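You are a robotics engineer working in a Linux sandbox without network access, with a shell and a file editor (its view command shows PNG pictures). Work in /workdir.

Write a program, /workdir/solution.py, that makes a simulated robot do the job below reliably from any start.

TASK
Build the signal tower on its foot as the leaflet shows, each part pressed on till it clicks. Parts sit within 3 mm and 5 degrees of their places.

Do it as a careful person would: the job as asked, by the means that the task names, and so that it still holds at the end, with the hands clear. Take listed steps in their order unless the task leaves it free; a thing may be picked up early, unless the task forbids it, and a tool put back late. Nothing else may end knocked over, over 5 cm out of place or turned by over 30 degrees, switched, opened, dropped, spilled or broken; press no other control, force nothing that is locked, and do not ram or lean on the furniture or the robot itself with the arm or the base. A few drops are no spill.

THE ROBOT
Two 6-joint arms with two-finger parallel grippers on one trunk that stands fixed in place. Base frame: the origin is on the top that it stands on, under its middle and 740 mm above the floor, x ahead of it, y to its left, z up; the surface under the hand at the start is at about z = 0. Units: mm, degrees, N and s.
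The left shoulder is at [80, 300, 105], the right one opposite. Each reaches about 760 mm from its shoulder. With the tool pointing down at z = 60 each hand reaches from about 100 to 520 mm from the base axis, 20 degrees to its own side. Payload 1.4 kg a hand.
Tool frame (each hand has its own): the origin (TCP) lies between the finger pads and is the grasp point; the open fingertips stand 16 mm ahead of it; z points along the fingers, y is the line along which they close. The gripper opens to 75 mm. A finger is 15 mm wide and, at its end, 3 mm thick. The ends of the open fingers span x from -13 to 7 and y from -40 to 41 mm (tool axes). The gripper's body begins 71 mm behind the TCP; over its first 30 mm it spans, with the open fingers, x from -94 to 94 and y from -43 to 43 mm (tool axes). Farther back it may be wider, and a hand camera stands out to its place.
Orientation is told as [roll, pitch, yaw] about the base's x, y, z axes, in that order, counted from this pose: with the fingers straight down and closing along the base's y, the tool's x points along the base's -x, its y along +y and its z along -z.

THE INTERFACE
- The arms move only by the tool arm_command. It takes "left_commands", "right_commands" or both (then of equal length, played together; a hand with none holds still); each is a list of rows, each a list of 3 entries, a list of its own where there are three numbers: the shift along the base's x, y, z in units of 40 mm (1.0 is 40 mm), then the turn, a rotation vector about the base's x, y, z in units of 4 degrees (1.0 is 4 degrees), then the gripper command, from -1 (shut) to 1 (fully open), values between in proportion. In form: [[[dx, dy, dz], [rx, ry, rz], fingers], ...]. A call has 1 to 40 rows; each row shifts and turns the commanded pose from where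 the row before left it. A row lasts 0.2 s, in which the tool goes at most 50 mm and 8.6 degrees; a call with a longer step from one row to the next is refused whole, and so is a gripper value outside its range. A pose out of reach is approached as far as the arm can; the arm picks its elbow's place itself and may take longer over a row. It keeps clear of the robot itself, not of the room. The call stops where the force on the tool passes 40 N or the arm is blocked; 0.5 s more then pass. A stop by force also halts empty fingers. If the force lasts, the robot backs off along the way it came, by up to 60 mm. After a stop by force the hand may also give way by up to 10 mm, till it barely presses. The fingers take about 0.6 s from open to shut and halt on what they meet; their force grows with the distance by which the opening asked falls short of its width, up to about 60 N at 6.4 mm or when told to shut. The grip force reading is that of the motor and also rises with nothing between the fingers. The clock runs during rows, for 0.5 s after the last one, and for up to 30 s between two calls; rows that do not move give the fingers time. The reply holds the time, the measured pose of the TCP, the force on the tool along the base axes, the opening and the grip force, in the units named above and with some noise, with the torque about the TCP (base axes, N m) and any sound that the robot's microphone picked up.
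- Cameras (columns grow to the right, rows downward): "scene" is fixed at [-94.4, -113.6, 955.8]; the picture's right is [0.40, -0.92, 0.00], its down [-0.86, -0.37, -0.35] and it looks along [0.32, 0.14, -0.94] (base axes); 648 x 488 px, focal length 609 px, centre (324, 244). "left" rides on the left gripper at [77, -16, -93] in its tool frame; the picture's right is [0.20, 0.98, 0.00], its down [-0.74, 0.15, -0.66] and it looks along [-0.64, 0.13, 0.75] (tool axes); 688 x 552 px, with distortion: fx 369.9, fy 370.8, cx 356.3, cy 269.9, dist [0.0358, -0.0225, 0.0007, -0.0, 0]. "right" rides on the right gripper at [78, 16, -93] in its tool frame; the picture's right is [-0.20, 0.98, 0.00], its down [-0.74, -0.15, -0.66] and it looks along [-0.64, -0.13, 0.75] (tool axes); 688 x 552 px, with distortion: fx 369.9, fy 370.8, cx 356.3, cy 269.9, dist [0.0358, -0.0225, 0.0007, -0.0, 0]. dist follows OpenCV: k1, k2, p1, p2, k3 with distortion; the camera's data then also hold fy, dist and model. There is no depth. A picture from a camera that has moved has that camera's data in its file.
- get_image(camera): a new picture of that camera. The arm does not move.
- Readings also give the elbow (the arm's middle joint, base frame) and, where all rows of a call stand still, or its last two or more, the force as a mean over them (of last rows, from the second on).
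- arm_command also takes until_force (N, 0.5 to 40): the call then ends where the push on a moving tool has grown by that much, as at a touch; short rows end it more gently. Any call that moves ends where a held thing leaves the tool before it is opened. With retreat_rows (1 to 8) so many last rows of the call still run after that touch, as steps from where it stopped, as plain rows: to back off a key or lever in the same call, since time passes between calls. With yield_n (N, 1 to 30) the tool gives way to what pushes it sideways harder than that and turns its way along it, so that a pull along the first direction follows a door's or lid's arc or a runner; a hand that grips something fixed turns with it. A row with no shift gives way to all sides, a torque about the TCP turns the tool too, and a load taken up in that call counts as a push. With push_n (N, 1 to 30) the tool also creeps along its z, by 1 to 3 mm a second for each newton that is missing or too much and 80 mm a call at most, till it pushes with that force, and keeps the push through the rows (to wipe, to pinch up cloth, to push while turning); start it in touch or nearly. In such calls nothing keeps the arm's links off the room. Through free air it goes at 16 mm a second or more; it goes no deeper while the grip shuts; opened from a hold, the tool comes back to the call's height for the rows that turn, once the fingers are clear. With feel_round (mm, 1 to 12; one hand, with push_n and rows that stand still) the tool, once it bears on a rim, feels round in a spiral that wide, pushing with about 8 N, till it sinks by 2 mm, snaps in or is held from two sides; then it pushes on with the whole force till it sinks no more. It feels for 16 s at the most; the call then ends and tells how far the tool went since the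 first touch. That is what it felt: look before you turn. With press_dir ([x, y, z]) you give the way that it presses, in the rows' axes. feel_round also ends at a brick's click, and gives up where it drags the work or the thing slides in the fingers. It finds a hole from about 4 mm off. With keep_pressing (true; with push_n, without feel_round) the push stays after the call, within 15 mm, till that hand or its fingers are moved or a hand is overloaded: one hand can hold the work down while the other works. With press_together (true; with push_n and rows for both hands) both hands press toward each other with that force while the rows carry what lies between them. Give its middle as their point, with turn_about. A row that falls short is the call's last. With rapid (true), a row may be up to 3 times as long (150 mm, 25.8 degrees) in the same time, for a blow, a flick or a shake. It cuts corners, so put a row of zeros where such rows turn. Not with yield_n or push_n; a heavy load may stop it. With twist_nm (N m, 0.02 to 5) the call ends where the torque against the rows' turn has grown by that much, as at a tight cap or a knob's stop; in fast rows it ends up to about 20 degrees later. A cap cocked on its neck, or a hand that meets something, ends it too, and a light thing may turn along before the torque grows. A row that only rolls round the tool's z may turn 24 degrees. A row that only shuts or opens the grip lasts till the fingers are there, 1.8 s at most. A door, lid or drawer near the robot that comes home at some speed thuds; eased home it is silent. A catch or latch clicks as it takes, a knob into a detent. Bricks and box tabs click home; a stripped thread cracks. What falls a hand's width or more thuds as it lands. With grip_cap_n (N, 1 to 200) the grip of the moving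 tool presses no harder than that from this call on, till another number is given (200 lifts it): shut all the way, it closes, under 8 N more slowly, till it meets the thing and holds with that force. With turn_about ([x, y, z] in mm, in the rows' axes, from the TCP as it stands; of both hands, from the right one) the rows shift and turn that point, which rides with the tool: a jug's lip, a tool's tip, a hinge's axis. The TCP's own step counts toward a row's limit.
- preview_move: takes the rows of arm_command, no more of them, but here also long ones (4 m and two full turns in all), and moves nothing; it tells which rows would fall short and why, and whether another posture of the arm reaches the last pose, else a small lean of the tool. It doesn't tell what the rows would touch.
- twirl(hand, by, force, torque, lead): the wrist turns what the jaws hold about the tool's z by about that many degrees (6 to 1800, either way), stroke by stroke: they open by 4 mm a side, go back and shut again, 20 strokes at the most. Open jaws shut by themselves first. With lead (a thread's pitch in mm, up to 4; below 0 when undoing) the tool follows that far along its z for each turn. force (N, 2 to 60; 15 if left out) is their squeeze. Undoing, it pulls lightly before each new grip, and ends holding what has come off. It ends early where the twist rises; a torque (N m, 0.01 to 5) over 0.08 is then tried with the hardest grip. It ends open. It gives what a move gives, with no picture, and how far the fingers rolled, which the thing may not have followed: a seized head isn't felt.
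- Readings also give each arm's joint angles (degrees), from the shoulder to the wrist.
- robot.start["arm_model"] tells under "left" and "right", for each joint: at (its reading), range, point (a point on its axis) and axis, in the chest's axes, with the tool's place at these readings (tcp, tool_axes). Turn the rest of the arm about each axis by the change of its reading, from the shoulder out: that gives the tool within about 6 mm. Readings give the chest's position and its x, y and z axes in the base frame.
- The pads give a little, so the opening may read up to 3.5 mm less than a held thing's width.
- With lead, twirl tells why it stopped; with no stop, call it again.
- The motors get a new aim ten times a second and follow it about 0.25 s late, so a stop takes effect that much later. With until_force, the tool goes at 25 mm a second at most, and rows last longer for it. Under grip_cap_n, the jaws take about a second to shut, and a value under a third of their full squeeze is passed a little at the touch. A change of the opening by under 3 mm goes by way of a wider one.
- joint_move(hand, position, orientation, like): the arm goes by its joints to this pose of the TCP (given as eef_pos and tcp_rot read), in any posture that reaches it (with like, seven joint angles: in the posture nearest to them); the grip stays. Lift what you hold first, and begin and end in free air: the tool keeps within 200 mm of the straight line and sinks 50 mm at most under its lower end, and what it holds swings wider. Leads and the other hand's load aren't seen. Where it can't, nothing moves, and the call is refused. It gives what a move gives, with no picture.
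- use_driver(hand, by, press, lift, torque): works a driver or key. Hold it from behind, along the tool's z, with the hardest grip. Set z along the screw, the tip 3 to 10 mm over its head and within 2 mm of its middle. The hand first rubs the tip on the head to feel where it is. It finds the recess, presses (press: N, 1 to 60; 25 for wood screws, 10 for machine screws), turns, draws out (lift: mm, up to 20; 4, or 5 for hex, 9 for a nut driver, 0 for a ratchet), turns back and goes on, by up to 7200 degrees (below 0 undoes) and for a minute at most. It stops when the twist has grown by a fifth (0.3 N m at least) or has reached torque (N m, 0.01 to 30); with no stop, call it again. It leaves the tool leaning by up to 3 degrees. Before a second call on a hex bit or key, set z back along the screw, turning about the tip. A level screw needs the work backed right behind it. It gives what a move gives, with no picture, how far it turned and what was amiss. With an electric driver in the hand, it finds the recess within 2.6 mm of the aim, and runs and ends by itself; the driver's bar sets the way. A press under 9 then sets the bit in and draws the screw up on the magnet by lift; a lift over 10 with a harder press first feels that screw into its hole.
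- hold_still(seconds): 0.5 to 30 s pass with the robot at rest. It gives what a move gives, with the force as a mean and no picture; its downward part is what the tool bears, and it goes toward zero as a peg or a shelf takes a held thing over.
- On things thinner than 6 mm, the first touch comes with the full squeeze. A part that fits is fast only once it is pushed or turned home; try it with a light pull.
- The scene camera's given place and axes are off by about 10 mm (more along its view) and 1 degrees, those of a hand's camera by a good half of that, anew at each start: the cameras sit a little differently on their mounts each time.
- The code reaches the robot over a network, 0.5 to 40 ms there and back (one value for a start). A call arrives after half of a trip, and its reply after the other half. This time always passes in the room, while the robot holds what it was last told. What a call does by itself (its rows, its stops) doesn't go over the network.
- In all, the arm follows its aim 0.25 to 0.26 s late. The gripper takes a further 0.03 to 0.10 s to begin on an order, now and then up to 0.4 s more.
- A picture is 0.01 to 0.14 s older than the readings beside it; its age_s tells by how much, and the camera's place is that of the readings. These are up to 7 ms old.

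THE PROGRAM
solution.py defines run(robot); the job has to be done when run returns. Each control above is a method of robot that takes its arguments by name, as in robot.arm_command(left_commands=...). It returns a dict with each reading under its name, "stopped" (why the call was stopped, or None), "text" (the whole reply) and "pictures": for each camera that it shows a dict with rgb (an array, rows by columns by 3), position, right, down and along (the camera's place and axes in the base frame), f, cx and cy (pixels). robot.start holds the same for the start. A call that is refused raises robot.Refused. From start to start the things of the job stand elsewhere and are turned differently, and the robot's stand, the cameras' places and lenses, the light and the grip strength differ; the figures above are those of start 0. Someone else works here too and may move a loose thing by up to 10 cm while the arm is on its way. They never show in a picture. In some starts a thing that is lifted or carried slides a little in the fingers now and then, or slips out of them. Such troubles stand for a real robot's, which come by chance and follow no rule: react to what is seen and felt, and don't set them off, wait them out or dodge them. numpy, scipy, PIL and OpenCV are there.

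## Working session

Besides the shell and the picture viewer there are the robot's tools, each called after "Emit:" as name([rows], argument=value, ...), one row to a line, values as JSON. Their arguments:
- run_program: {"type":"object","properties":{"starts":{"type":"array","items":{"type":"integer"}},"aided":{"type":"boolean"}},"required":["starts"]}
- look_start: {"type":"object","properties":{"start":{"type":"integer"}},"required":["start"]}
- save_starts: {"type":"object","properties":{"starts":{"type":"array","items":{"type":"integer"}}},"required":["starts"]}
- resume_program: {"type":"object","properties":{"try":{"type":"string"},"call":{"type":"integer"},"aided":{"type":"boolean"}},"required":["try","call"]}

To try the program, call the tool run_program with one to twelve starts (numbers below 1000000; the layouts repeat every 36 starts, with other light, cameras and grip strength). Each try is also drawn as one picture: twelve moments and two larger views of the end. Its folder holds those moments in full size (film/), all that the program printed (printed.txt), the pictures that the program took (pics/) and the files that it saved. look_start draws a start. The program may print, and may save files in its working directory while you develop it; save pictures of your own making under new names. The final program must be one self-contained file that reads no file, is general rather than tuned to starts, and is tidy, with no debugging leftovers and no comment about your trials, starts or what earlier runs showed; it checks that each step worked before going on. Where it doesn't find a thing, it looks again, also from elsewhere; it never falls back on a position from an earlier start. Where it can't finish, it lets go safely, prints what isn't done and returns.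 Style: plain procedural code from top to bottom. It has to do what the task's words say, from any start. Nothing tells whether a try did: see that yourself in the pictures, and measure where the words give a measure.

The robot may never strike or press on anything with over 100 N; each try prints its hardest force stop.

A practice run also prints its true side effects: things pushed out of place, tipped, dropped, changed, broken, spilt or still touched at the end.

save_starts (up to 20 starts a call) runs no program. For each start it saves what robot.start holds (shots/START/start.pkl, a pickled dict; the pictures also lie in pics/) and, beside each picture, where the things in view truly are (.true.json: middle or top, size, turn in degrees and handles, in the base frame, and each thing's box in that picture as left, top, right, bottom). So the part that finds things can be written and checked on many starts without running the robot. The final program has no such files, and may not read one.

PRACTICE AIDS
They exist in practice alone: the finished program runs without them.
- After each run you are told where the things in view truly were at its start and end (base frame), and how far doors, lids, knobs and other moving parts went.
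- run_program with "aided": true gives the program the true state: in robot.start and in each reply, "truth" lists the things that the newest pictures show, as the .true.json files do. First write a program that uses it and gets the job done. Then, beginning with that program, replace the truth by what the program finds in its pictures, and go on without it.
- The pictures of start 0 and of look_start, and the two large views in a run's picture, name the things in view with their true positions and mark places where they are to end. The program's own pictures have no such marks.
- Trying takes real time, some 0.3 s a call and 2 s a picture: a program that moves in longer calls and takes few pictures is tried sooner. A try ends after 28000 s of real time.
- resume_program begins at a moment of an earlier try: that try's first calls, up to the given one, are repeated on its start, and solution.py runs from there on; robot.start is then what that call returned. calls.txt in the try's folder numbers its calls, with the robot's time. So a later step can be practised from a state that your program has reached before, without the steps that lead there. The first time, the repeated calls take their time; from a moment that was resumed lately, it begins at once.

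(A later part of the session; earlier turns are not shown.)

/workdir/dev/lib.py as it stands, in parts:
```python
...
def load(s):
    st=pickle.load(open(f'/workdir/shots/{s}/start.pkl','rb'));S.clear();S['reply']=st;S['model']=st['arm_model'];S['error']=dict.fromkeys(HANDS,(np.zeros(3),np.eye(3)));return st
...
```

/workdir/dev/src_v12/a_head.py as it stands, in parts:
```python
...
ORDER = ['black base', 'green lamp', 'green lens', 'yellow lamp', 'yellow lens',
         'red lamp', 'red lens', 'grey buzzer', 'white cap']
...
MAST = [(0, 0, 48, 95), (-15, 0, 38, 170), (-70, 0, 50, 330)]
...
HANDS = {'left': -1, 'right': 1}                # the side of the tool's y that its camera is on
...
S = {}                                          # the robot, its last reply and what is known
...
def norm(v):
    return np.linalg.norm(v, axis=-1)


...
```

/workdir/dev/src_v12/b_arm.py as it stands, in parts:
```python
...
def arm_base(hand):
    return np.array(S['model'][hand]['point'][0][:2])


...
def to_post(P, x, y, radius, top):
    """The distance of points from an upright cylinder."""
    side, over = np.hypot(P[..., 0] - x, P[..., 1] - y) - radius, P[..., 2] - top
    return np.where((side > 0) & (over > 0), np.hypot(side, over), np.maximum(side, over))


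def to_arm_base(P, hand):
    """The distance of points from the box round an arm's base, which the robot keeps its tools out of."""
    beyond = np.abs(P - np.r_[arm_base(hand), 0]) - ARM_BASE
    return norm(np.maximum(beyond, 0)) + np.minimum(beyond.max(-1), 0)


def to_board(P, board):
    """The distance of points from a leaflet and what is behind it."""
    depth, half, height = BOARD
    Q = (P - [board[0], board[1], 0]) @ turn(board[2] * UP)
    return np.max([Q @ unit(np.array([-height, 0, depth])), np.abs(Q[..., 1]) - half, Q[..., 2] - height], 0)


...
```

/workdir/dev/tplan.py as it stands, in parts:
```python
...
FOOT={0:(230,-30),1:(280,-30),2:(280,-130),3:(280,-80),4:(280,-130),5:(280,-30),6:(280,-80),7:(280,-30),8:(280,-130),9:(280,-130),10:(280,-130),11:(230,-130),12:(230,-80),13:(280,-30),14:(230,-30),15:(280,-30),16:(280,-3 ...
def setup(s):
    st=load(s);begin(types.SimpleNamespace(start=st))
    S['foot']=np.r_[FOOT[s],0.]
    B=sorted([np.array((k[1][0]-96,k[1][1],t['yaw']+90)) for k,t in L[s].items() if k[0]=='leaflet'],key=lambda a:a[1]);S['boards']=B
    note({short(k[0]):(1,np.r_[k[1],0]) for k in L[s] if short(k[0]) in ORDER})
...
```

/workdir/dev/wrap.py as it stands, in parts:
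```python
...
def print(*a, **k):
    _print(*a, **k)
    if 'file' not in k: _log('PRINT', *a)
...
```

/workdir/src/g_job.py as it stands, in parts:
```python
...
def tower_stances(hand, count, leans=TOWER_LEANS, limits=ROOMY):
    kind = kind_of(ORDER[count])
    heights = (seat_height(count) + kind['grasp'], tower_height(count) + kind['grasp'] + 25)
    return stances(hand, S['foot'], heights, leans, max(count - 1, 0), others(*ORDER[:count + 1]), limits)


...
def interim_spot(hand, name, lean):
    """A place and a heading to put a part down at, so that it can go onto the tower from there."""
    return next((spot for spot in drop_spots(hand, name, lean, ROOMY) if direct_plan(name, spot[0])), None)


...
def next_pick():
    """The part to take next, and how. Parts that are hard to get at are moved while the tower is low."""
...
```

Emit:
run_program(starts=[396,400,408,410,411,414,416,418,419,421,424,427])

```text
start 396: the program ran to its end; ended at 399 s after 374 calls; force stops 0; side effects: none; picture: runs/078_start396/film.png
truly, at the start (base frame, mm): black terminal base middle [314.0, 103.0, 15.0], turned 6.0 degrees; green lamp unit middle [34.0, -101.0, 19.0], turned -60.0 degrees; green lens middle [271.0, 300.0, 19.0], turned -11.0 degrees; yellow lamp unit middle [98.0, 41.0, 19.0], turned 122.0 degrees; yellow lens middle [270.0, 189.0, 19.0], turned 150.0 degrees; red lamp unit middle [168.0, -102.0, 19.0], turned 132.0 degrees; red lens middle [240.0, -188.0, 19.0], turned 45.0 degrees; grey buzzer middle [355.0, -85.0, 14.0], turned -179.0 degrees; white top cap middle [115.0, 165.0, 9.0], turned 162.0 degrees; leaflet middle [523.0, -130.0, 133.0], turned -88.0 degrees; brass air fitting middle [175.0, 508.0, 20.0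], turned -90.0 degrees; leaflet middle [499.0, 670.0, 133.0], turned -90.0 degrees
truly, at the end (base frame, mm): black terminal base middle [230.0, -30.0, 41.0], turned -19.0 degrees; green lamp unit middle [230.0, -30.0, 69.0], turned -144.0 degrees; green lens middle [230.0, -30.0, 81.0], turned -102.0 degrees; yellow lamp unit middle [230.0, -30.0, 113.0], turned -146.0 degrees; yellow lens middle [230.0, -30.0, 125.0], turned 101.0 degrees; red lamp unit middle [230.0, -30.0, 158.0], turned 159.0 degrees; red lens middle [230.0, -30.0, 169.0], turned 85.0 degrees; grey buzzer middle [230.0, -30.0, 196.0], turned -159.0 degrees; white top cap middle [230.0, -30.0, 213.0], turned 105.0 degrees; orange finger pin middle [270.0, 405.0, 24.0], turned -90.0 degrees; orange finger pin middle [270.0, 445.0, 24.0], turned -90.0 degrees; orange finger pin middle [270.0, 485.0, 24.0], turned -90.0 degrees; brass air fitting middle [175.0, 462.0, 20.0], turned -90.0 degrees; orange finger pin middle [270.0, 525.0, 24.0], turned -90.0 degrees; brass air fitting middle [175.0, 508.0, 20.0], turned -90.0 degrees; leaflet middle [523.0, -130.0, 133.0], turned -88.0 degrees
[217] heard: snap, pop
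the tower is built
END built 9 snaps 10 pops 1 calls 374 pics 113 real 914 cpu 65

start 400: the program ran to its end; ended at 412 s after 383 calls; force stops 0; side effects: none; picture: runs/078_start400/film.png
truly, at the start (base frame, mm): black terminal base middle [412.0, -47.0, 15.0], turned 58.0 degrees; green lamp unit middle [308.0, -236.0, 19.0], turned -33.0 degrees; green lens middle [201.0, 42.0, 19.0], turned -45.0 degrees; yellow lamp unit middle [305.0, 74.0, 19.0], turned -89.0 degrees; yellow lens middle [156.0, -53.0, 19.0], turned -90.0 degrees; red lamp unit middle [267.0, -36.0, 19.0], turned 96.0 degrees; red lens middle [136.0, -223.0, 19.0], turned -160.0 degrees; grey buzzer middle [332.0, -361.0, 14.0], turned 169.0 degrees; white top cap middle [341.0, 178.0, 9.0], turned 144.0 degrees; orange finger pin middle [320.0, 305.0, 24.0], turned -90.0 degrees; orange finger pin middle [320.0, 345.0, 24.0], turned -90.0 degrees; orange finger pin middle [320.0, 385.0, 24.0], turned -90.0 degrees; orange finger pin middle [320.0, 425.0, 24.0], turned -90.0 degrees; leaflet middle [580.0, -152.0, 133.0], turned -88.0 degrees; leaflet middle [549.0, 570.0, 133.0], turned -90.0 degrees
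truly, at the end (base frame, mm): black terminal base middle [280.0, -130.0, 41.0], turned 75.0 degrees; green lamp unit middle [280.0, -130.0, 69.0], turned 19.0 degrees; green lens middle [280.0, -130.0, 81.0], turned -75.0 degrees; yellow lamp unit middle [280.0, -130.0, 113.0], turned -109.0 degrees; yellow lens middle [280.0, -130.0, 125.0], turned -126.0 degrees; red lamp unit middle [280.0, -130.0, 158.0], turned 92.0 degrees; red lens middle [280.0, -130.0, 169.0], turned -62.0 degrees; grey buzzer middle [280.0, -130.0, 196.0], turned -137.0 degrees; white top cap middle [280.0, -130.0, 213.0], turned 121.0 degrees; brass air fitting middle [225.0, 362.0, 20.0], turned -90.0 degrees; brass air fitting middle [225.0, 408.0, 20.0], turned -90.0 degrees; orange finger pin middle [320.0, 385.0, 24.0], turned -90.0 degrees; orange finger pin middle [320.0, 345.0, 24.0], turned -90.0 degrees; orange finger pin middle [320.0, 425.0, 24.0], turned -90.0 degrees; orange finger pin middle [320.0, 305.0, 24.0], turned -90.0 degrees; leaflet middle [580.0, -152.0, 133.0], turned -88.0 degrees
the green lamp is not where it was
the grey buzzer has been moved
the tower is built
END built 9 snaps 9 pops 0 calls 383 pics 122 real 920 cpu 79

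start 408: the program ran to its end; ended at 431 s after 394 calls; force stops 0; side effects: none; picture: runs/078_start408/film.png
truly, at the start (base frame, mm): black terminal base middle [185.0, 224.0, 15.0], turned -148.0 degrees; green lamp unit middle [137.0, -241.0, 19.0], turned 2.0 degrees; green lens middle [-1.0, 141.0, 19.0], turned 143.0 degrees; yellow lamp unit middle [279.0, 221.0, 19.0], turned -100.0 degrees; yellow lens middle [350.0, -174.0, 19.0], turned 56.0 degrees; red lamp unit middle [118.0, -34.0, 19.0], turned 70.0 degrees; red lens middle [261.0, -203.0, 19.0], turned -89.0 degrees; grey buzzer middle [104.0, -120.0, 14.0], turned 159.0 degrees; white top cap middle [280.0, 83.0, 9.0], turned -134.0 degrees; orange finger pin middle [270.0, 395.0, 24.0], turned -90.0 degrees; orange finger pin middle [270.0, 435.0, 24.0], turned -90.0 degrees; orange finger pin middle [270.0, 475.0, 24.0], turned -90.0 degrees; brass air fitting middle [175.0, 412.0, 20.0], turned -90.0 degrees; brass air fitting middle [175.0, 458.0, 20.0], turned -90.0 degrees; leaflet middle [528.0, -24.0, 133.0], turned -87.0 degrees; leaflet middle [499.0, 620.0, 133.0], turned -90.0 degrees
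truly, at the end (base frame, mm): black terminal base middle [230.0, -80.0, 41.0], turned 131.0 degrees; green lamp unit middle [230.0, -80.0, 69.0], turned -68.0 degrees; green lens middle [230.0, -80.0, 81.0], turned 156.0 degrees; yellow lamp unit middle [230.0, -80.0, 113.0], turned -146.0 degrees; yellow lens middle [230.0, -80.0, 125.0], turned 86.0 degrees; red lamp unit middle [230.0, -80.0, 158.0], turned 43.0 degrees; red lens middle [230.0, -80.0, 169.0], turned -44.0 degrees; grey buzzer middle [230.0, -80.0, 196.0], turned 167.0 degrees; white top cap middle [230.0, -80.0, 213.0], turned -156.0 degrees; orange finger pin middle [270.0, 435.0, 24.0], turned -90.0 degrees; brass air fitting middle [175.0, 412.0, 20.0], turned -90.0 degrees; orange finger pin middle [270.0, 475.0, 24.0], turned -90.0 degrees; brass air fitting middle [175.0, 458.0, 20.0], turned -90.0 degrees; leaflet middle [499.0, 620.0, 133.0], turned -90.0 degrees; leaflet middle [528.0, -24.0, 133.0], turned -87.0 degrees
[18] right hand out of reach, approached as far as the arm can: row 1 (row 1: the arm would meet the robot's body; short by 4.0 mm and 0.0 degrees)
the right arm stopped: out of reach
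[20] right hand out of reach, approached as far as the arm can: row 1 (row 1: the arm would meet the robot's body; short by 3.0 mm and 0.0 degrees)
the tower is built
END built 9 snaps 9 pops 0 calls 394 pics 118 real 953 cpu 72

start 410: the program ran to its end; ended at 418 s after 380 calls; force stops 0; side effects: none; picture: runs/078_start410/film.png
truly, at the start (base frame, mm): black terminal base middle [260.0, -123.0, 15.0], turned 2.0 degrees; green lamp unit middle [155.0, -251.0, 19.0], turned -67.0 degrees; green lens middle [173.0, 250.0, 19.0], turned 112.0 degrees; yellow lamp unit middle [175.0, 110.0, 19.0], turned 43.0 degrees; yellow lens middle [353.0, 35.0, 19.0], turned -136.0 degrees; red lamp unit middle [350.0, -52.0, 19.0], turned -36.0 degrees; red lens middle [245.0, -243.0, 19.0], turned 64.0 degrees; grey buzzer middle [338.0, -223.0, 14.0], turned 132.0 degrees; white top cap middle [116.0, -110.0, 9.0], turned -130.0 degrees; leaflet middle [522.0, -85.0, 133.0], turned -94.0 degrees; orange finger pin middle [270.0, 485.0, 24.0], turned -90.0 degrees; orange finger pin middle [270.0, 525.0, 24.0], turned -90.0 degrees; brass air fitting middle [175.0, 462.0, 20.0], turned -90.0 degrees; brass air fitting middle [175.0, 508.0, 20.0], turned -90.0 degrees; leaflet middle [499.0, 670.0, 133.0], turned -90.0 degrees
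truly, at the end (base frame, mm): black terminal base middle [230.0, -30.0, 41.0], turned -11.0 degrees; green lamp unit middle [230.0, -30.0, 69.0], turned 2.0 degrees; green lens middle [230.0, -30.0, 81.0], turned 14.0 degrees; yellow lamp unit middle [230.0, -30.0, 113.0], turned 27.0 degrees; yellow lens middle [230.0, -30.0, 125.0], turned -156.0 degrees; red lamp unit middle [230.0, -30.0, 158.0], turned -19.0 degrees; red lens middle [230.0, -30.0, 169.0], turned 134.0 degrees; grey buzzer middle [230.0, -30.0, 196.0], turned 174.0 degrees; white top cap middle [230.0, -30.0, 213.0], turned -96.0 degrees; orange finger pin middle [270.0, 405.0, 24.0], turned -90.0 degrees; orange finger pin middle [270.0, 445.0, 24.0], turned -90.0 degrees; leaflet middle [522.0, -85.0, 133.0], turned -94.0 degrees; leaflet middle [499.0, 670.0, 133.0], turned -90.0 degrees
the tower is built
END built 9 snaps 9 pops 0 calls 380 pics 115 real 908 cpu 72

start 411: the program ran to its end; ended at 422 s after 392 calls; force stops 0; side effects: none; picture: runs/078_start411/film.png
truly, at the start (base frame, mm): black terminal base middle [250.0, 88.0, 15.0], turned -165.0 degrees; green lamp unit middle [382.0, -82.0, 19.0], turned -55.0 degrees; green lens middle [315.0, -168.0, 19.0], turned -180.0 degrees; yellow lamp unit middle [181.0, 174.0, 19.0], turned -14.0 degrees; yellow lens middle [190.0, -22.0, 19.0], turned 13.0 degrees; red lamp unit middle [100.0, -117.0, 19.0], turned -40.0 degrees; red lens middle [358.0, 151.0, 19.0], turned -33.0 degrees; grey buzzer middle [395.0, -203.0, 14.0], turned 78.0 degrees; white top cap middle [148.0, 251.0, 9.0], turned -85.0 degrees; orange finger pin middle [320.0, 405.0, 24.0], turned -90.0 degrees; orange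 finger pin middle [320.0, 445.0, 24.0], turned -90.0 degrees; brass air fitting middle [225.0, 508.0, 20.0], turned -90.0 degrees; leaflet middle [576.0, -21.0, 133.0], turned -91.0 degrees; leaflet middle [549.0, 670.0, 133.0], turned -90.0 degrees
truly, at the end (base frame, mm): black terminal base middle [280.0, -30.0, 41.0], turned -178.0 degrees; green lamp unit middle [280.0, -30.0, 69.0], turned -24.0 degrees; green lens middle [280.0, -30.0, 81.0], turned -128.0 degrees; yellow lamp unit middle [280.0, -30.0, 113.0], turned -70.0 degrees; yellow lens middle [280.0, -30.0, 125.0], turned -6.0 degrees; red lamp unit middle [280.0, -30.0, 158.0], turned -35.0 degrees; red lens middle [280.0, -30.0, 169.0], turned -63.0 degrees; grey buzzer middle [280.0, -30.0, 196.0], turned 111.0 degrees; white top cap middle [280.0, -30.0, 213.0], turned -84.0 degrees; orange finger pin middle [320.0, 405.0, 24.0], turned -90.0 degrees; brass air fitting middle [225.0, 462.0, 20.0], turned -90.0 degrees; brass air fitting middle [225.0, 508.0, 20.0], turned -90.0 degrees; leaflet middle [576.0, -21.0, 133.0], turned -91.0 degrees; leaflet middle [549.0, 670.0, 133.0], turned -90.0 degrees
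the tower is built
END built 9 snaps 9 pops 0 calls 392 pics 119 real 918 cpu 71

start 414: the program ran to its end; ended at 421 s after 392 calls; force stops 0; side effects: none; picture: runs/078_start414/film.png
truly, at the start (base frame, mm): black terminal base middle [244.0, 297.0, 15.0], turned 28.0 degrees; green lamp unit middle [-18.0, -177.0, 19.0], turned 78.0 degrees; green lens middle [170.0, 77.0, 19.0], turned 74.0 degrees; yellow lamp unit middle [390.0, 209.0, 19.0], turned 143.0 degrees; yellow lens middle [293.0, 24.0, 19.0], turned 149.0 degrees; red lamp unit middle [88.0, 75.0, 19.0], turned 104.0 degrees; red lens middle [288.0, -196.0, 19.0], turned -24.0 degrees; grey buzzer middle [162.0, -249.0, 14.0], turned 152.0 degrees; white top cap middle [163.0, -143.0, 9.0], turned -23.0 degrees; leaflet middle [454.0, -107.0, 133.0], turned -86.0 degrees; orange finger pin middle [220.0, 445.0, 24.0], turned -90.0 degrees; orange finger pin middle [220.0, 485.0, 24.0], turned -90.0 degrees; brass air fitting middle [125.0, 462.0, 20.0], turned -90.0 degrees; brass air fitting middle [125.0, 508.0, 20.0], turned -90.0 degrees; leaflet middle [449.0, 670.0, 133.0], turned -90.0 degrees
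truly, at the end (base frame, mm): black terminal base middle [180.0, -30.0, 41.0], turned -115.0 degrees; green lamp unit middle [180.0, -30.0, 69.0], turned -23.0 degrees; green lens middle [180.0, -30.0, 81.0], turned 81.0 degrees; yellow lamp unit middle [180.0, -30.0, 113.0], turned 88.0 degrees; yellow lens middle [180.0, -30.0, 125.0], turned 113.0 degrees; red lamp unit middle [180.0, -30.0, 158.0], turned 177.0 degrees; red lens middle [180.0, -30.0, 169.0], turned 17.0 degrees; grey buzzer middle [180.0, -30.0, 196.0], turned 168.0 degrees; white top cap middle [180.0, -30.0, 213.0], turned -59.0 degrees; brass air fitting middle [125.0, 508.0, 20.0], turned -90.0 degrees; leaflet middle [454.0, -107.0, 133.0], turned -86.0 degrees
the black base has been moved
the tower is built
END built 9 snaps 9 pops 0 calls 392 pics 119 real 944 cpu 75

start 416: the program ran to its end; ended at 409 s after 370 calls; force stops 0; side effects: none; picture: runs/078_start416/film.png
truly, at the start (base frame, mm): black terminal base middle [229.0, 83.0, 15.0], turned 98.0 degrees; green lamp unit middle [255.0, -315.0, 19.0], turned 160.0 degrees; green lens middle [354.0, 260.0, 19.0], turned -25.0 degrees; yellow lamp unit middle [196.0, 298.0, 19.0], turned -34.0 degrees; yellow lens middle [252.0, -133.0, 19.0], turned -162.0 degrees; red lamp unit middle [326.0, 79.0, 19.0], turned 108.0 degrees; red lens middle [139.0, -148.0, 19.0], turned 114.0 degrees; grey buzzer middle [377.0, -41.0, 14.0], turned 17.0 degrees; white top cap middle [172.0, -41.0, 9.0], turned 125.0 degrees; orange finger pin middle [320.0, 405.0, 24.0], turned -90.0 degrees; orange finger pin middle [320.0, 445.0, 24.0], turned -90.0 degrees; brass air fitting middle [225.0, 462.0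, 20.0], turned -90.0 degrees; brass air fitting middle [225.0, 508.0, 20.0], turned -90.0 degrees; leaflet middle [536.0, 33.0, 133.0], turned -88.0 degrees; leaflet middle [549.0, 670.0, 133.0], turned -90.0 degrees
truly, at the end (base frame, mm): black terminal base middle [280.0, -30.0, 41.0], turned 82.0 degrees; green lamp unit middle [280.0, -30.0, 69.0], turned -115.0 degrees; green lens middle [280.0, -30.0, 81.0], turned -75.0 degrees; yellow lamp unit middle [280.0, -30.0, 113.0], turned -133.0 degrees; yellow lens middle [280.0, -30.0, 125.0], turned 137.0 degrees; red lamp unit middle [280.0, -30.0, 158.0], turned 149.0 degrees; red lens middle [280.0, -30.0, 169.0], turned 148.0 degrees; grey buzzer middle [280.0, -30.0, 196.0], turned 10.0 degrees; white top cap middle [280.0, -30.0, 213.0], turned 139.0 degrees; orange finger pin middle [320.0, 405.0, 24.0], turned -90.0 degrees; brass air fitting middle [225.0, 462.0, 20.0], turned -90.0 degrees; leaflet middle [549.0, 670.0, 133.0], turned -90.0 degrees; leaflet middle [536.0, 33.0, 133.0], turned -88.0 degrees
the tower is built
END built 9 snaps 9 pops 0 calls 370 pics 114 real 924 cpu 72

start 418: the program ran to its end; ended at 420 s after 382 calls; force stops 0; side effects: none; picture: runs/078_start418/film.png
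truly, at the start (base frame, mm): black terminal base middle [331.0, 123.0, 15.0], turned -178.0 degrees; green lamp unit middle [187.0, -315.0, 19.0], turned 170.0 degrees; green lens middle [151.0, -173.0, 19.0], turned 75.0 degrees; yellow lamp unit middle [104.0, 93.0, 19.0], turned 71.0 degrees; yellow lens middle [396.0, 46.0, 19.0], turned -106.0 degrees; red lamp unit middle [60.0, -105.0, 19.0], turned 93.0 degrees; red lens middle [383.0, -197.0, 19.0], turned -131.0 degrees; grey buzzer middle [291.0, -321.0, 14.0], turned 165.0 degrees; white top cap middle [296.0, -26.0, 9.0], turned -40.0 degrees; orange finger pin middle [320.0, 305.0, 24.0], turned -90.0 degrees; orange finger pin middle [320.0, 345.0, 24.0], turned -90.0 degrees; orange finger pin middle [320.0, 385.0, 24.0], turned -90.0 degrees; orange finger pin middle [320.0, 425.0, 24.0], turned -90.0 degrees; leaflet middle [570.0, -158.0, 133.0], turned -85.0 degrees; leaflet middle [549.0, 570.0, 133.0], turned -90.0 degrees
truly, at the end (base frame, mm): black terminal base middle [280.0, -130.0, 41.0], turned 151.0 degrees; green lamp unit middle [280.0, -130.0, 69.0], turned -104.0 degrees; green lens middle [280.0, -130.0, 81.0], turned 104.0 degrees; yellow lamp unit middle [280.0, -130.0, 113.0], turned 12.0 degrees; yellow lens middle [280.0, -130.0, 125.0], turned -98.0 degrees; red lamp unit middle [280.0, -130.0, 158.0], turned -2.0 degrees; red lens middle [280.0, -130.0, 169.0], turned -111.0 degrees; grey buzzer middle [280.0, -130.0, 196.0], turned -139.0 degrees; white top cap middle [280.0, -130.0, 213.0], turned 25.0 degrees; brass air fitting middle [225.0, 362.0, 20.0], turned -90.0 degrees; orange finger pin middle [320.0, 385.0, 24.0], turned -90.0 degrees; orange finger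 pin middle [320.0, 345.0, 24.0], turned -90.0 degrees; orange finger pin middle [320.0, 425.0, 24.0], turned -90.0 degrees; orange finger pin middle [320.0, 305.0, 24.0], turned -90.0 degrees; leaflet middle [570.0, -158.0, 133.0], turned -85.0 degrees; leaflet middle [549.0, 570.0, 133.0], turned -90.0 degrees
[368] heard: pop
the tower is built
END built 9 snaps 10 pops 1 calls 382 pics 117 real 926 cpu 69

start 419: the program ran to its end; ended at 409 s after 380 calls; force stops 0; side effects: none; picture: runs/078_start419/film.png
truly, at the start (base frame, mm): black terminal base middle [227.0, -53.0, 15.0], turned 82.0 degrees; green lamp unit middle [169.0, -258.0, 19.0], turned 92.0 degrees; green lens middle [278.0, 63.0, 19.0], turned -22.0 degrees; yellow lamp unit middle [99.0, 164.0, 19.0], turned -121.0 degrees; yellow lens middle [297.0, -338.0, 19.0], turned 152.0 degrees; red lamp unit middle [368.0, -28.0, 19.0], turned -78.0 degrees; red lens middle [124.0, -79.0, 19.0], turned 111.0 degrees; grey buzzer middle [294.0, -261.0, 14.0], turned 93.0 degrees; white top cap middle [169.0, -165.0, 9.0], turned 18.0 degrees; orange finger pin middle [320.0, 305.0, 24.0], turned -90.0 degrees; orange finger pin middle [320.0, 345.0, 24.0], turned -90.0 degrees; orange finger pin middle [320.0, 385.0, 24.0], turned -90.0 degrees; orange finger pin middle [320.0, 425.0, 24.0], turned -90.0 degrees; leaflet middle [549.0, 570.0, 133.0], turned -90.0 degrees; leaflet middle [559.0, 0.0, 133.0], turned -91.0 degrees
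truly, at the end (base frame, mm): black terminal base middle [280.0, -130.0, 41.0], turned 84.0 degrees; green lamp unit middle [280.0, -130.0, 69.0], turned 134.0 degrees; green lens middle [280.0, -130.0, 81.0], turned -41.0 degrees; yellow lamp unit middle [280.0, -130.0, 113.0], turned 161.0 degrees; yellow lens middle [280.0, -130.0, 125.0], turned -102.0 degrees; red lamp unit middle [280.0, -130.0, 158.0], turned -53.0 degrees; red lens middle [280.0, -130.0, 169.0], turned 86.0 degrees; grey buzzer middle [280.0, -130.0, 196.0], turned 119.0 degrees; white top cap middle [280.0, -130.0, 213.0], turned 50.0 degrees; brass air fitting middle [225.0, 362.0, 20.0], turned -90.0 degrees; brass air fitting middle [225.0, 408.0, 20.0], turned -90.0 degrees; orange finger pin middle [320.0, 385.0, 24.0], turned -90.0 degrees; orange finger pin middle [320.0, 345.0, 24.0], turned -90.0 degrees; orange finger pin middle [320.0, 305.0, 24.0], turned -90.0 degrees; leaflet middle [549.0, 570.0, 133.0], turned -90.0 degrees; leaflet middle [559.0, 0.0, 133.0], turned -91.0 degrees
the green lamp has been moved
the tower is built
END built 9 snaps 9 pops 0 calls 380 pics 118 real 931 cpu 71

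start 421: the program ran to its end; ended at 626 s after 513 calls; force stops 0; side effects: none; picture: runs/078_start421/film.png
truly, at the start (base frame, mm): black terminal base middle [230.0, 88.0, 15.0], turned 4.0 degrees; green lens middle [174.0, -210.0, 19.0], turned 14.0 degrees; yellow lamp unit middle [30.0, 104.0, 19.0], turned 64.0 degrees; yellow lens middle [297.0, -279.0, 19.0], turned -82.0 degrees; red lamp unit middle [380.0, -240.0, 19.0], turned 66.0 degrees; red lens middle [334.0, 50.0, 19.0], turned 79.0 degrees; grey buzzer middle [378.0, -407.0, 14.0], turned 70.0 degrees; white top cap middle [372.0, -66.0, 9.0], turned -166.0 degrees; orange finger pin middle [320.0, 305.0, 24.0], turned -90.0 degrees; orange finger pin middle [320.0, 345.0, 24.0], turned -90.0 degrees; orange finger pin middle [320.0, 385.0, 24.0], turned -90.0 degrees; orange finger pin middle [320.0, 425.0, 24.0], turned -90.0 degrees; brass air fitting middle [225.0, 362.0, 20.0], turned -90.0 degrees; leaflet middle [537.0, -126.0, 133.0], turned -92.0 degrees; leaflet middle [549.0, 570.0, 133.0], turned -90.0 degrees
truly, at the end (base frame, mm): black terminal base middle [280.0, -130.0, 41.0], turned -27.0 degrees; green lamp unit middle [280.0, -130.0, 69.0], turned 125.0 degrees; green lens middle [280.0, -130.0, 81.0], turned 46.0 degrees; yellow lamp unit middle [280.0, -130.0, 113.0], turned 107.0 degrees; yellow lens middle [280.0, -130.0, 125.0], turned -48.0 degrees; red lamp unit middle [280.0, -130.0, 158.0], turned 93.0 degrees; red lens middle [280.0, -130.0, 169.0], turned 59.0 degrees; grey buzzer middle [280.0, -130.0, 196.0], turned 125.0 degrees; white top cap middle [280.0, -130.0, 213.0], turned -91.0 degrees; brass air fitting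 middle [225.0, 362.0, 20.0], turned -90.0 degrees; brass air fitting middle [225.0, 408.0, 20.0], turned -90.0 degrees; orange finger pin middle [320.0, 385.0, 24.0], turned -90.0 degrees; orange finger pin middle [320.0, 345.0, 24.0], turned -90.0 degrees; orange finger pin middle [320.0, 425.0, 24.0], turned -90.0 degrees; orange finger pin middle [320.0, 305.0, 24.0], turned -90.0 degrees; leaflet middle [537.0, -126.0, 133.0], turned -92.0 degrees
[271] heard: snap, pop, pop, pop
[272] heard: snap, snap
[435] heard: pop
[450] heard: pop
[495] heard: snap, pop
the tower is built
END built 9 snaps 15 pops 6 calls 513 pics 140 real 1241 cpu 121

start 424: the program ran to its end; ended at 369 s after 341 calls; force stops 0; side effects: none; picture: runs/078_start424/film.png
truly, at the start (base frame, mm): black terminal base middle [389.0, 22.0, 15.0], turned -80.0 degrees; green lamp unit middle [295.0, -275.0, 19.0], turned 57.0 degrees; green lens middle [326.0, 151.0, 19.0], turned 179.0 degrees; yellow lamp unit middle [285.0, 231.0, 19.0], turned 69.0 degrees; yellow lens middle [220.0, -43.0, 19.0], turned 73.0 degrees; red lamp unit middle [106.0, 12.0, 19.0], turned 19.0 degrees; red lens middle [385.0, -208.0, 19.0], turned 33.0 degrees; grey buzzer middle [127.0, -95.0, 14.0], turned 116.0 degrees; white top cap middle [252.0, 95.0, 9.0], turned -77.0 degrees; orange finger pin middle [320.0, 305.0, 24.0], turned -90.0 degrees; orange finger pin middle [320.0, 345.0, 24.0], turned -90.0 degrees; orange finger pin middle [320.0, 385.0, 24.0], turned -90.0 degrees; orange finger pin middle [320.0, 425.0, 24.0], turned -90.0 degrees; leaflet middle [549.0, 570.0, 133.0], turned -90.0 degrees; leaflet middle [575.0, -22.0, 133.0], turned -84.0 degrees
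truly, at the end (base frame, mm): black terminal base middle [280.0, -130.0, 41.0], turned -87.0 degrees; green lamp unit middle [280.0, -130.0, 69.0], turned 89.0 degrees; green lens middle [280.0, -130.0, 81.0], turned 177.0 degrees; yellow lamp unit middle [280.0, -130.0, 113.0], turned 8.0 degrees; yellow lens middle [280.0, -130.0, 125.0], turned 77.0 degrees; red lamp unit middle [280.0, -130.0, 158.0], turned -115.0 degrees; red lens middle [280.0, -130.0, 169.0], turned 51.0 degrees; grey buzzer middle [280.0, -130.0, 196.0], turned 115.0 degrees; white top cap middle [280.0, -130.0, 213.0], turned -104.0 degrees; brass air fitting middle [225.0, 362.0, 20.0], turned -90.0 degrees; orange finger pin middle [320.0, 385.0, 24.0], turned -90.0 degrees; orange finger pin middle [320.0, 345.0, 24.0], turned -90.0 degrees; orange finger pin middle [320.0, 425.0, 24.0], turned -90.0 degrees; orange finger pin middle [320.0, 305.0, 24.0], turned -90.0 degrees; leaflet middle [549.0, 570.0, 133.0], turned -90.0 degrees; leaflet middle [575.0, -22.0, 133.0], turned -84.0 degrees
the tower is built
END built 9 snaps 9 pops 0 calls 341 pics 106 real 831 cpu 61

start 427: the program ran to its end; ended at 399 s after 374 calls; force stops 0; side effects: none; picture: runs/078_start427/film.png
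truly, at the start (base frame, mm): black terminal base middle [219.0, 12.0, 15.0], turned 109.0 degrees; green lamp unit middle [283.0, -290.0, 19.0], turned 175.0 degrees; green lens middle [121.0, 85.0, 19.0], turned 42.0 degrees; yellow lamp unit middle [178.0, -239.0, 19.0], turned -116.0 degrees; yellow lens middle [378.0, -115.0, 19.0], turned -6.0 degrees; red lamp unit middle [341.0, 125.0, 19.0], turned 73.0 degrees; red lens middle [331.0, 4.0, 19.0], turned -21.0 degrees; grey buzzer middle [331.0, -379.0, 14.0], turned -65.0 degrees; white top cap middle [300.0, 206.0, 9.0], turned -85.0 degrees; orange finger pin middle [320.0, 305.0, 24.0], turned -90.0 degrees; orange finger pin middle [320.0, 345.0, 24.0], turned -90.0 degrees; leaflet middle [543.0, -242.0, 133.0], turned -91.0 degrees; orange finger pin middle [320.0, 385.0, 24.0], turned -90.0 degrees; orange finger pin middle [320.0, 425.0, 24.0], turned -90.0 degrees; brass air fitting middle [225.0, 362.0, 20.0], turned -90.0 degrees; leaflet middle [549.0, 570.0, 133.0], turned -90.0 degrees
truly, at the end (base frame, mm): black terminal base middle [280.0, -130.0, 41.0], turned 85.0 degrees; green lamp unit middle [280.0, -130.0, 69.0], turned -138.0 degrees; green lens middle [280.0, -130.0, 81.0], turned -15.0 degrees; yellow lamp unit middle [280.0, -130.0, 113.0], turned -60.0 degrees; yellow lens middle [280.0, -130.0, 125.0], turned 62.0 degrees; red lamp unit middle [280.0, -130.0, 158.0], turned 57.0 degrees; red lens middle [280.0, -130.0, 169.0], turned -16.0 degrees; grey buzzer middle [280.0, -130.0, 196.0], turned -13.0 degrees; white top cap middle [280.0, -130.0, 213.0], turned -110.0 degrees; brass air fitting middle [225.0, 362.0, 20.0], turned -90.0 degrees; orange finger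 pin middle [320.0, 385.0, 24.0], turned -90.0 degrees; orange finger pin middle [320.0, 345.0, 24.0], turned -90.0 degrees; orange finger pin middle [320.0, 425.0, 24.0], turned -90.0 degrees; orange finger pin middle [320.0, 305.0, 24.0], turned -90.0 degrees; leaflet middle [543.0, -242.0, 133.0], turned -91.0 degrees; leaflet middle [549.0, 570.0, 133.0], turned -90.0 degrees
the tower is built
END built 9 snaps 9 pops 0 calls 374 pics 109 real 876 cpu 65
```

```bash
cd /workdir && W=170 dev/lg 078_start421 250 274 'pic \|locate' ; echo ......; W=150 dev/lg 078_start421 425 513 'pic \|locate\|tower err\|mv .* g [0-9.]*$\|sway\|hold F\|PARK'; echo; grep -h "tower err" runs/078*/log.txt | awk '{print $(NF-2)}' | awk -F'[][,]' '$4<7 && $4>2' | head -20 | tr '\n' ' '
```

```text
[250]    mv r 9 [-100.3,105.5,102.2] > [276.8,-136.6,184.6] [1.3,-17.5,35.7] F [1.8,2.6,0.9] g 48.3
[251]   held [-0.2,-0.2,19.9] [-19.5,0.0]
[251]   tower err [-0.5,-4.1,2.3] bend [1.6,-2.2,-0.8] off [-2.1,-0.0,30.2] tilt [-0.2,0.5]
[252]    mv r 3 [2.1,0.0,-16.2] > [280.1,-135.7,171.3] [1.3,-17.7,35.5] F [0.5,0.8,0.9] g 48.3
[253]    mv r 2 [-0.8,-0.6,-2.1] > [279.7,-137.2,168.3] [1.3,-17.4,35.3] F [0.9,1.3,0.3] g 48.3
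[254]   held [-0.1,-0.2,19.9] [-19.6,-0.0]
[254]   tower err [-0.6,-4.3,2.4] bend [1.6,-2.3,-0.8] off [0.7,-0.9,14.0] tilt [-0.1,0.6]
[255]    mv r 1 [-0.7,0.9,-6.5] > [279.3,-136.5,161.3] [1.3,-17.4,35.5] F [2.8,1.7,0.3] g 48.3
[256]   held [0.0,-0.1,19.8] [-19.7,-0.1]
[256]   tower err [0.0,-5.0,2.6] bend [1.6,-2.4,-0.8] off [0.7,-0.9,7.3] tilt [-0.0,0.5]
[257]    mv r 1 [-0.7,0.9,0.2] > [278.3,-136.0,160.4] [1.3,-17.4,35.7] F [0.6,-0.4,-0.2] g 48.3
[258]   held [0.1,-0.1,19.7] [-19.7,-0.1]
[258]   tower err [0.4,-5.5,2.5] bend [1.6,-2.4,-0.8] off [-0.1,-1.0,6.3] tilt [0.0,0.6]
[259]    mv r 3 [0.0,0.0,0.0] > [277.8,-135.3,160.5] [1.1,-17.4,35.5] F [-0.3,0.5,-1.5] g 48.6
[260]    mv r 3 [0.0,0.0,0.0] > [277.7,-135.3,160.7] [1.1,-17.5,35.6] F [0.2,0.4,-0.6] g 52.8
[261]    mv r 3 [0.0,0.0,0.0] > [279.0,-134.6,161.4] [1.1,-17.6,35.5] F [-1.4,-1.1,-2.0] g 65.6
[261] STEP built 6 snaps 5 pops 0
[261] FASTEN right
[261] SEE_TOP right 0
[262]    mv r 5 [2.3,1.7,39.1] > [282.3,-134.4,201.1] [1.1,-17.9,35.4] F [-1.4,-1.5,-1.7] g 65.6
[263]    mv r 3 [0.0,0.0,0.0] > [281.9,-134.7,200.9] [1.1,-17.9,35.3] F [2.0,1.3,1.0] g 0.0
[264] PRESS right red lamp [285.2,-138.3,177.4]
[265]    mv r 2 [2.5,1.9,-4.0] > [283.1,-132.8,198.2] [1.1,-17.8,35.5] F [1.1,0.6,0.6] g 0.0
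[266]    mv r 1 [0.9,0.0,-0.9] > [283.2,-133.0,196.3] [1.1,-17.7,35.4] F [1.1,0.7,1.9] g 0.0
[267]    mv r 1 [0.9,0.1,0.4] > [283.5,-132.9,196.2] [1.1,-17.6,35.4] F [-1.3,-0.4,-1.5] g 0.0
[268]    mv r 2 [0.0,0.0,-2.5] > [284.3,-132.0,194.8] [1.1,-17.8,35.4] F [0.0,0.1,0.3] g 0.0
[268] PUSH right 5 6 0.3 None
[269]    mv r 1 [-0.6,-0.7,-1.4] > [285.7,-131.7,193.4] [1.1,-17.4,35.4] F [-0.1,1.3,2.0] g 0.0
[270]    mv r 1 [-0.4,-0.6,-1.4] > [285.9,-131.5,192.8] [1.1,-17.4,35.4] F [-0.6,-0.6,2.1] g 0.0
[271]    mv r 1 [-0.5,-0.6,-1.4] > [285.8,-131.9,191.7] [1.1,-17.3,35.3] F [0.2,1.3,6.0] g 0.0 heard: snap, pop, pop, pop
[271] PRINT [271] heard: snap, pop, pop, pop
[272]    mv r 4 [3.0,2.1,6.0] > [287.3,-131.0,194.6] [1.1,-17.4,35.2] F [0.4,-1.0,-1.1] g 0.0 heard: snap, snap
[272] PRINT [272] heard: snap, snap
[273]    mv r 4 [0.0,0.0,12.0] > [287.7,-130.6,206.4] [1.2,-17.9,35.3] F [-2.3,-2.0,-2.0] g 0.0
[273] STEP built 6 snaps 8 pops 3
[273] SEARCH ['red lens']
[274] PICK right red lens 50.9 20
[274] TRAVEL right [338.9,43.0,68.0] 50.9 20
[274] PARK left
......
[428] PUSH right 11 0
[435]    mv r 1 [-0.1,-0.7,-1.7] > [286.6,-144.7,50.6] [-9.2,53.2,-93.7] F [-2.2,-0.4,4.9] g 48.3 heard: pop
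[435] PRINT [435] heard: pop
[436]    mv r 1 [-0.1,-0.7,-1.7] > [286.2,-144.5,50.5] [-9.0,53.1,-93.6] F [0.1,-0.1,3.6] g 48.3 heard: snap
[439] STEP built 9 snaps 12 pops 4
[439] REFASTEN 1
[439] TRAVEL right [229.9,-128.3,106.0] 171.0 -53
[449] PUSH right 12 0
[450]    mv r 1 [-0.7,0.1,-1.8] > [273.8,-136.1,65.2] [-2.0,52.6,166.9] F [-2.0,1.3,0.4] g 48.6 heard: pop
[450] PRINT [450] heard: pop
[467] STEP built 9 snaps 12 pops 5
[467] REFASTEN 0
[467] TRAVEL right [290.0,-191.5,94.0] -84.0 -53
[478]    mv r 3 [0.0,0.0,0.0] > [285.9,-142.6,49.2] [-10.0,53.6,-94.8] F [2.7,-1.7,0.4] g 48.6 heard: snap
[478] PUSH right 12 0
[481] STEP built 9 snaps 13 pops 5
[481] REFASTEN 2
[481] TRAVEL right [229.9,-128.3,138.0] 171.0 -53
[492] PUSH right 13 0
[495]    mv r 1 [-0.7,0.1,-1.7] > [274.3,-136.9,96.5] [-2.5,52.7,166.5] F [0.5,2.4,1.4] g 48.6 heard: snap, pop
[495] PRINT [495] heard: snap, pop
[498] STEP built 9 snaps 14 pops 6
[498] REFASTEN 0
[498] TRAVEL right [290.0,-191.5,94.0] -84.0 -53
[509]    mv r 3 [0.0,0.0,0.0] > [286.2,-143.1,51.7] [-8.9,53.4,-93.7] F [-0.8,-0.8,0.5] g 48.3 heard: snap
[509] PUSH right 14 0
[513] PRINT the tower is built

[-1.1,-10.2,3.8] [-2.9,-8.5,5.0] [-0.2,0.5,5.6] [0.3,-0.8,6.9] [0.4,0.0,6.7] [-0.2,0.3,4.8] [-1.0,0.2,6.9] [0.3,-0.2,6.8] [-0.2,0.9,4.9] [0.1,-0.6,6.9] [-0.3,0.4,6.8] [0.7,0.2,4.3] [-0.5,0.3,5.3] [0.3,0.3,5.1] [-0.2,0.9,6.9] [-4.3,-0.3,2.6] [-0.6,0.6,6.4] [-0.4,0.3,6.7] [0.2,-0.4,6.7] [0.2,0.5,6.6] 
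```

```bash
cd /workdir && cat dev/tplan.py; python3 - <<'E'
import pickle,numpy as np
L=pickle.load(open('dev/layouts.pkl','rb'));print(type(L));k=list(L)[0] if isinstance(L,dict) else 0;print(L[k])
E
```

```text
exec(open('/workdir/dev/lib.py').read())
import types
L=pickle.load(open('/workdir/dev/layouts.pkl','rb'))
FOOT={0:(230,-30),1:(280,-30),2:(280,-130),3:(280,-80),4:(280,-130),5:(280,-30),6:(280,-80),7:(280,-30),8:(280,-130),9:(280,-130),10:(280,-130),11:(230,-130),12:(230,-80),13:(280,-30),14:(230,-30),15:(280,-30),16:(280,-30),17:(280,-30),18:(180,-30),19:(280,-30),20:(280,-30),21:(280,-30),22:(280,-130),23:(280,-130),24:(280,70),25:(280,-130),26:(280,-130),27:(280,-30),28:(280,-130),29:(280,-30),30:(280,-30),31:(280,-130),32:(280,-30),33:(230,-30),34:(230,120),35:(280,70)}
def setup(s):
    st=load(s);begin(types.SimpleNamespace(start=st))
    S['foot']=np.r_[FOOT[s],0.]
    B=sorted([np.array((k[1][0]-96,k[1][1],t['yaw']+90)) for k,t in L[s].items() if k[0]=='leaflet'],key=lambda a:a[1]);S['boards']=B
    note({short(k[0]):(1,np.r_[k[1],0]) for k in L[s] if short(k[0]) in ORDER})
if __name__=='__main__':
  for s in list(range(36))[int(sys.argv[1])::2]:
    setup(s);t=time.time();out=[]
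    while S['built']<9:
        try: name,plan=next_pick()
        except RuntimeError: name=ORDER[S['built']];out.append(f"NONE{S['parts'].pop(name)}");S['built']+=1;continue
        if name==ORDER[S['built']] and tower_stances(plan[1],S['built'],[plan[3]],(3,2,7.5)):
            out.append(f"{plan[1][0]}{plan[3]:.0f}/{plan[0]:.0f}");S['parts'].pop(name);S['built']+=1
        else:
            p=interim_spot(plan[1],name,plan[3])[0];out.append(f"[{ORDER.index(name)}{plan[1][0]}{plan[3]:.0f}/{plan[0]:.0f} {S['parts'][name][:2].astype(int).tolist()}>{p[:2].astype(int).tolist()}]".replace(', ',','));S['parts'][name]=p
    print(s,' '.join(out),'%.0fs'%(time.time()-t),flush=True)
<class 'dict'>
{('black terminal base', (314.0, 103.0)): {'name': 'black terminal base', 'centre': [314.0, 103.0, 15.0], 'size': [50.0, 50.0, 29.0], 'yaw': 6.0, 'tilt': 0, 'foot_top_z': [0.0, 29.0]}, ('green lamp unit', (34.0, -101.0)): {'name': 'green lamp unit', 'centre': [34.0, -101.0, 19.0], 'size': [50.0, 50.0, 38.0], 'yaw': -60.0, 'tilt': 0, 'foot_top_z': [0.0, 38.0]}, ('green lens', (271.0, 300.0)): {'name': 'green lens', 'centre': [271.0, 300.0, 19.0], 'size': [50.0, 50.0, 37.0], 'yaw': -11.0, 'tilt': 0, 'foot_top_z': [0.0, 37.0]}, ('yellow lamp unit', (98.0, 41.0)): {'name': 'yellow lamp unit', 'centre': [98.0, 41.0, 19.0], 'size': [50.0, 50.0, 38.0], 'yaw': 122.0, 'tilt': 0, 'foot_top_z': [0.0, 38.0]}, ('yellow lens', (270.0, 189.0)): {'name': 'yellow lens', 'centre': [270.0, 189.0, 19.0], 'size': [50.0, 50.0, 37.0], 'yaw': 150.0, 'tilt': 0, 'foot_top_z': [0.0, 37.0]}, ('red lamp unit', (168.0, -102.0)): {'name': 'red lamp unit', 'centre': [168.0, -102.0, 19.0], 'size': [50.0, 50.0, 38.0], 'yaw': 132.0, 'tilt': 0, 'foot_top_z': [0.0, 38.0]}, ('red lens', (240.0, -188.0)): {'name': 'red lens',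 'centre': [240.0, -188.0, 19.0], 'size': [50.0, 50.0, 37.0], 'yaw': 45.0, 'tilt': 0, 'foot_top_z': [0.0, 37.0]}, ('grey buzzer', (355.0, -85.0)): {'name': 'grey buzzer', 'centre': [355.0, -85.0, 14.0], 'size': [50.0, 50.0, 27.0], 'yaw': -179.0, 'tilt': 0, 'foot_top_z': [0.0, 27.0]}, ('white top cap', (115.0, 165.0)): {'name': 'white top cap', 'centre': [115.0, 165.0, 9.0], 'size': [50.0, 50.0, 17.0], 'yaw': 162.0, 'tilt': 0, 'foot_top_z': [0.0, 17.0]}, ('orange finger pin', (270.0, 405.0)): {'name': 'orange finger pin', 'centre': [270.0, 405.0, 24.0], 'size': [13.0, 13.0, 37.0], 'yaw': -90.0, 'tilt': 0, 'foot_top_z': [5.0, 42.0]}, ('leaflet', (523.0, -130.0)): {'name': 'leaflet', 'centre': [523.0, -130.0, 133.0], 'size': [420.0, 193.0, 265.0], 'yaw': -88.0, 'tilt': 0, 'foot_top_z': [0.0, 265.0], 'box': [306, 114, 715, 557]}, ('brass air fitting', (175.0, 462.0)): {'name': 'brass air fitting', 'centre': [175.0, 462.0, 20.0], 'size': [14.0, 14.0, 30.0], 'yaw': -90.0, 'tilt': 0, 'foot_top_z': [5.0, 36.0]}, ('brass air fitting', (175.0, 508.0)): {'name': 'brass air fitting', 'centre': [175.0, 508.0, 20.0], 'size': [14.0, 14.0, 30.0], 'yaw': -90.0, 'tilt': 0, 'foot_top_z': [5.0, 36.0]}, ('leaflet', (499.0, 670.0)): {'name': 'leaflet', 'centre': [499.0, 670.0, 133.0], 'size': [420.0, 193.0, 265.0], 'yaw': -90.0, 'tilt': 0, 'foot_top_z': [0.0, 265.0]}, ('orange finger pin', (270.0, 525.0)): {'name': 'orange finger pin', 'centre': [270.0, 525.0, 24.0], 'size': [13.0, 13.0, 37.0], 'yaw': -90.0, 'tilt': 0, 'foot_top_z': [5.0, 42.0]}}
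```

```bash
cd /workdir && cat dev/slides.py | head -30; cat > dev/t95.py <<'E'
__name__='x'
exec(open('/workdir/dev/tplan.py').read())
def feats(p):
    return [norm(p-S['foot']),norm(p[:2]),min(norm(p[:2]-arm_base(h)) for h in HANDS),min(to_arm_base(p,h) for h in HANDS),min(to_board(p,b) for b in S['boards'][:1]),to_post(p,*MAST[1]),p[0],-norm(p-S['foot']),-p[0]]
pool=[];F=[];sp=[]
for s in range(36):
    setup(s);P=np.array(list(S['parts'].values()));pool+=list(P-S['foot']);F+=[feats(p) for p in P];sp.append(np.sort(cdist(P,P),1)[:,1].min())
F=np.array(F);lo=F.min(0);pool=np.array(pool)
if sys.argv[1]=='0': print('lo',lo.round(),'spacing',min(sp),len(pool))
rng=np.random.default_rng(int(sys.argv[1]));t0=time.time();n=0;bad=0
while time.time()-t0<float(sys.argv[2]):
    s=int(rng.integers(36));setup(s);P=[]
    while len(P)<9:
        p=S['foot']+pool[rng.integers(len(pool))]+np.r_[rng.uniform(-25,25,2),0]
        if (np.array(feats(p))>=lo).all() and all(norm(p-q)>min(sp) for q in P): P.append(p)
    S['parts']=dict(zip(ORDER,P));out=[];steps=0;n+=1
    while S['built']<9 and steps<30:
        steps+=1;due=S['parts'][ORDER[S['built']]]
        try: name,plan=next_pick()
        except RuntimeError: out.append(f"NONE {S['built']} {due[:2].round()}");S['built']+=1;continue
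        if name==ORDER[S['built']] and tower_stances(plan[1],S['built'],[plan[3]],(3,2,7.5)): S['parts'].pop(name);S['built']+=1
        else: S['parts'][name]=interim_spot(plan[1],name,plan[3])[0]
    if out or steps>=30: bad+=1;print(s,FOOT[s],steps,out,np.round(P)[:,:2].astype(int).tolist(),flush=True)
print('layouts',n,'bad',bad)
E
(OMP_NUM_THREADS=1 python3 dev/t95.py 0 480 > dev/o0.txt 2>&1 & OMP_NUM_THREADS=1 python3 dev/t95.py 1 480 > dev/o1.txt 2>&1; wait); cat dev/o0.txt dev/o1.txt
```

```text
import re,glob,sys,numpy as np
for d in sorted(sum((glob.glob(f'runs/{a}*') for a in sys.argv[1:]),[])):
    last=None;out=[]
    for ln in open(d+'/log.txt'):
        if 'GRASP' in ln: last=None
        m=re.match(r'\[(\d+)\]\s+held (\S+) (\S+)',ln)
        if m:
            x=np.array(eval(m[2])+eval(m[3]))
            if last is not None and (np.linalg.norm(x[:3]-last[:3])>1.3 or np.linalg.norm(x[3:]-last[3:])>2): out.append(f'{m[1]}:{(x-last).round(1).tolist()}')
            last=x
        if 'slipped' in ln or 'thud' in ln: out.append(ln[:60])
    print(d,*out)
lo [  79.  102.   97.   23.   45.   66.  -35. -407. -455.] spacing 77.0 324
layouts 55 bad 0
layouts 52 bad 0
```

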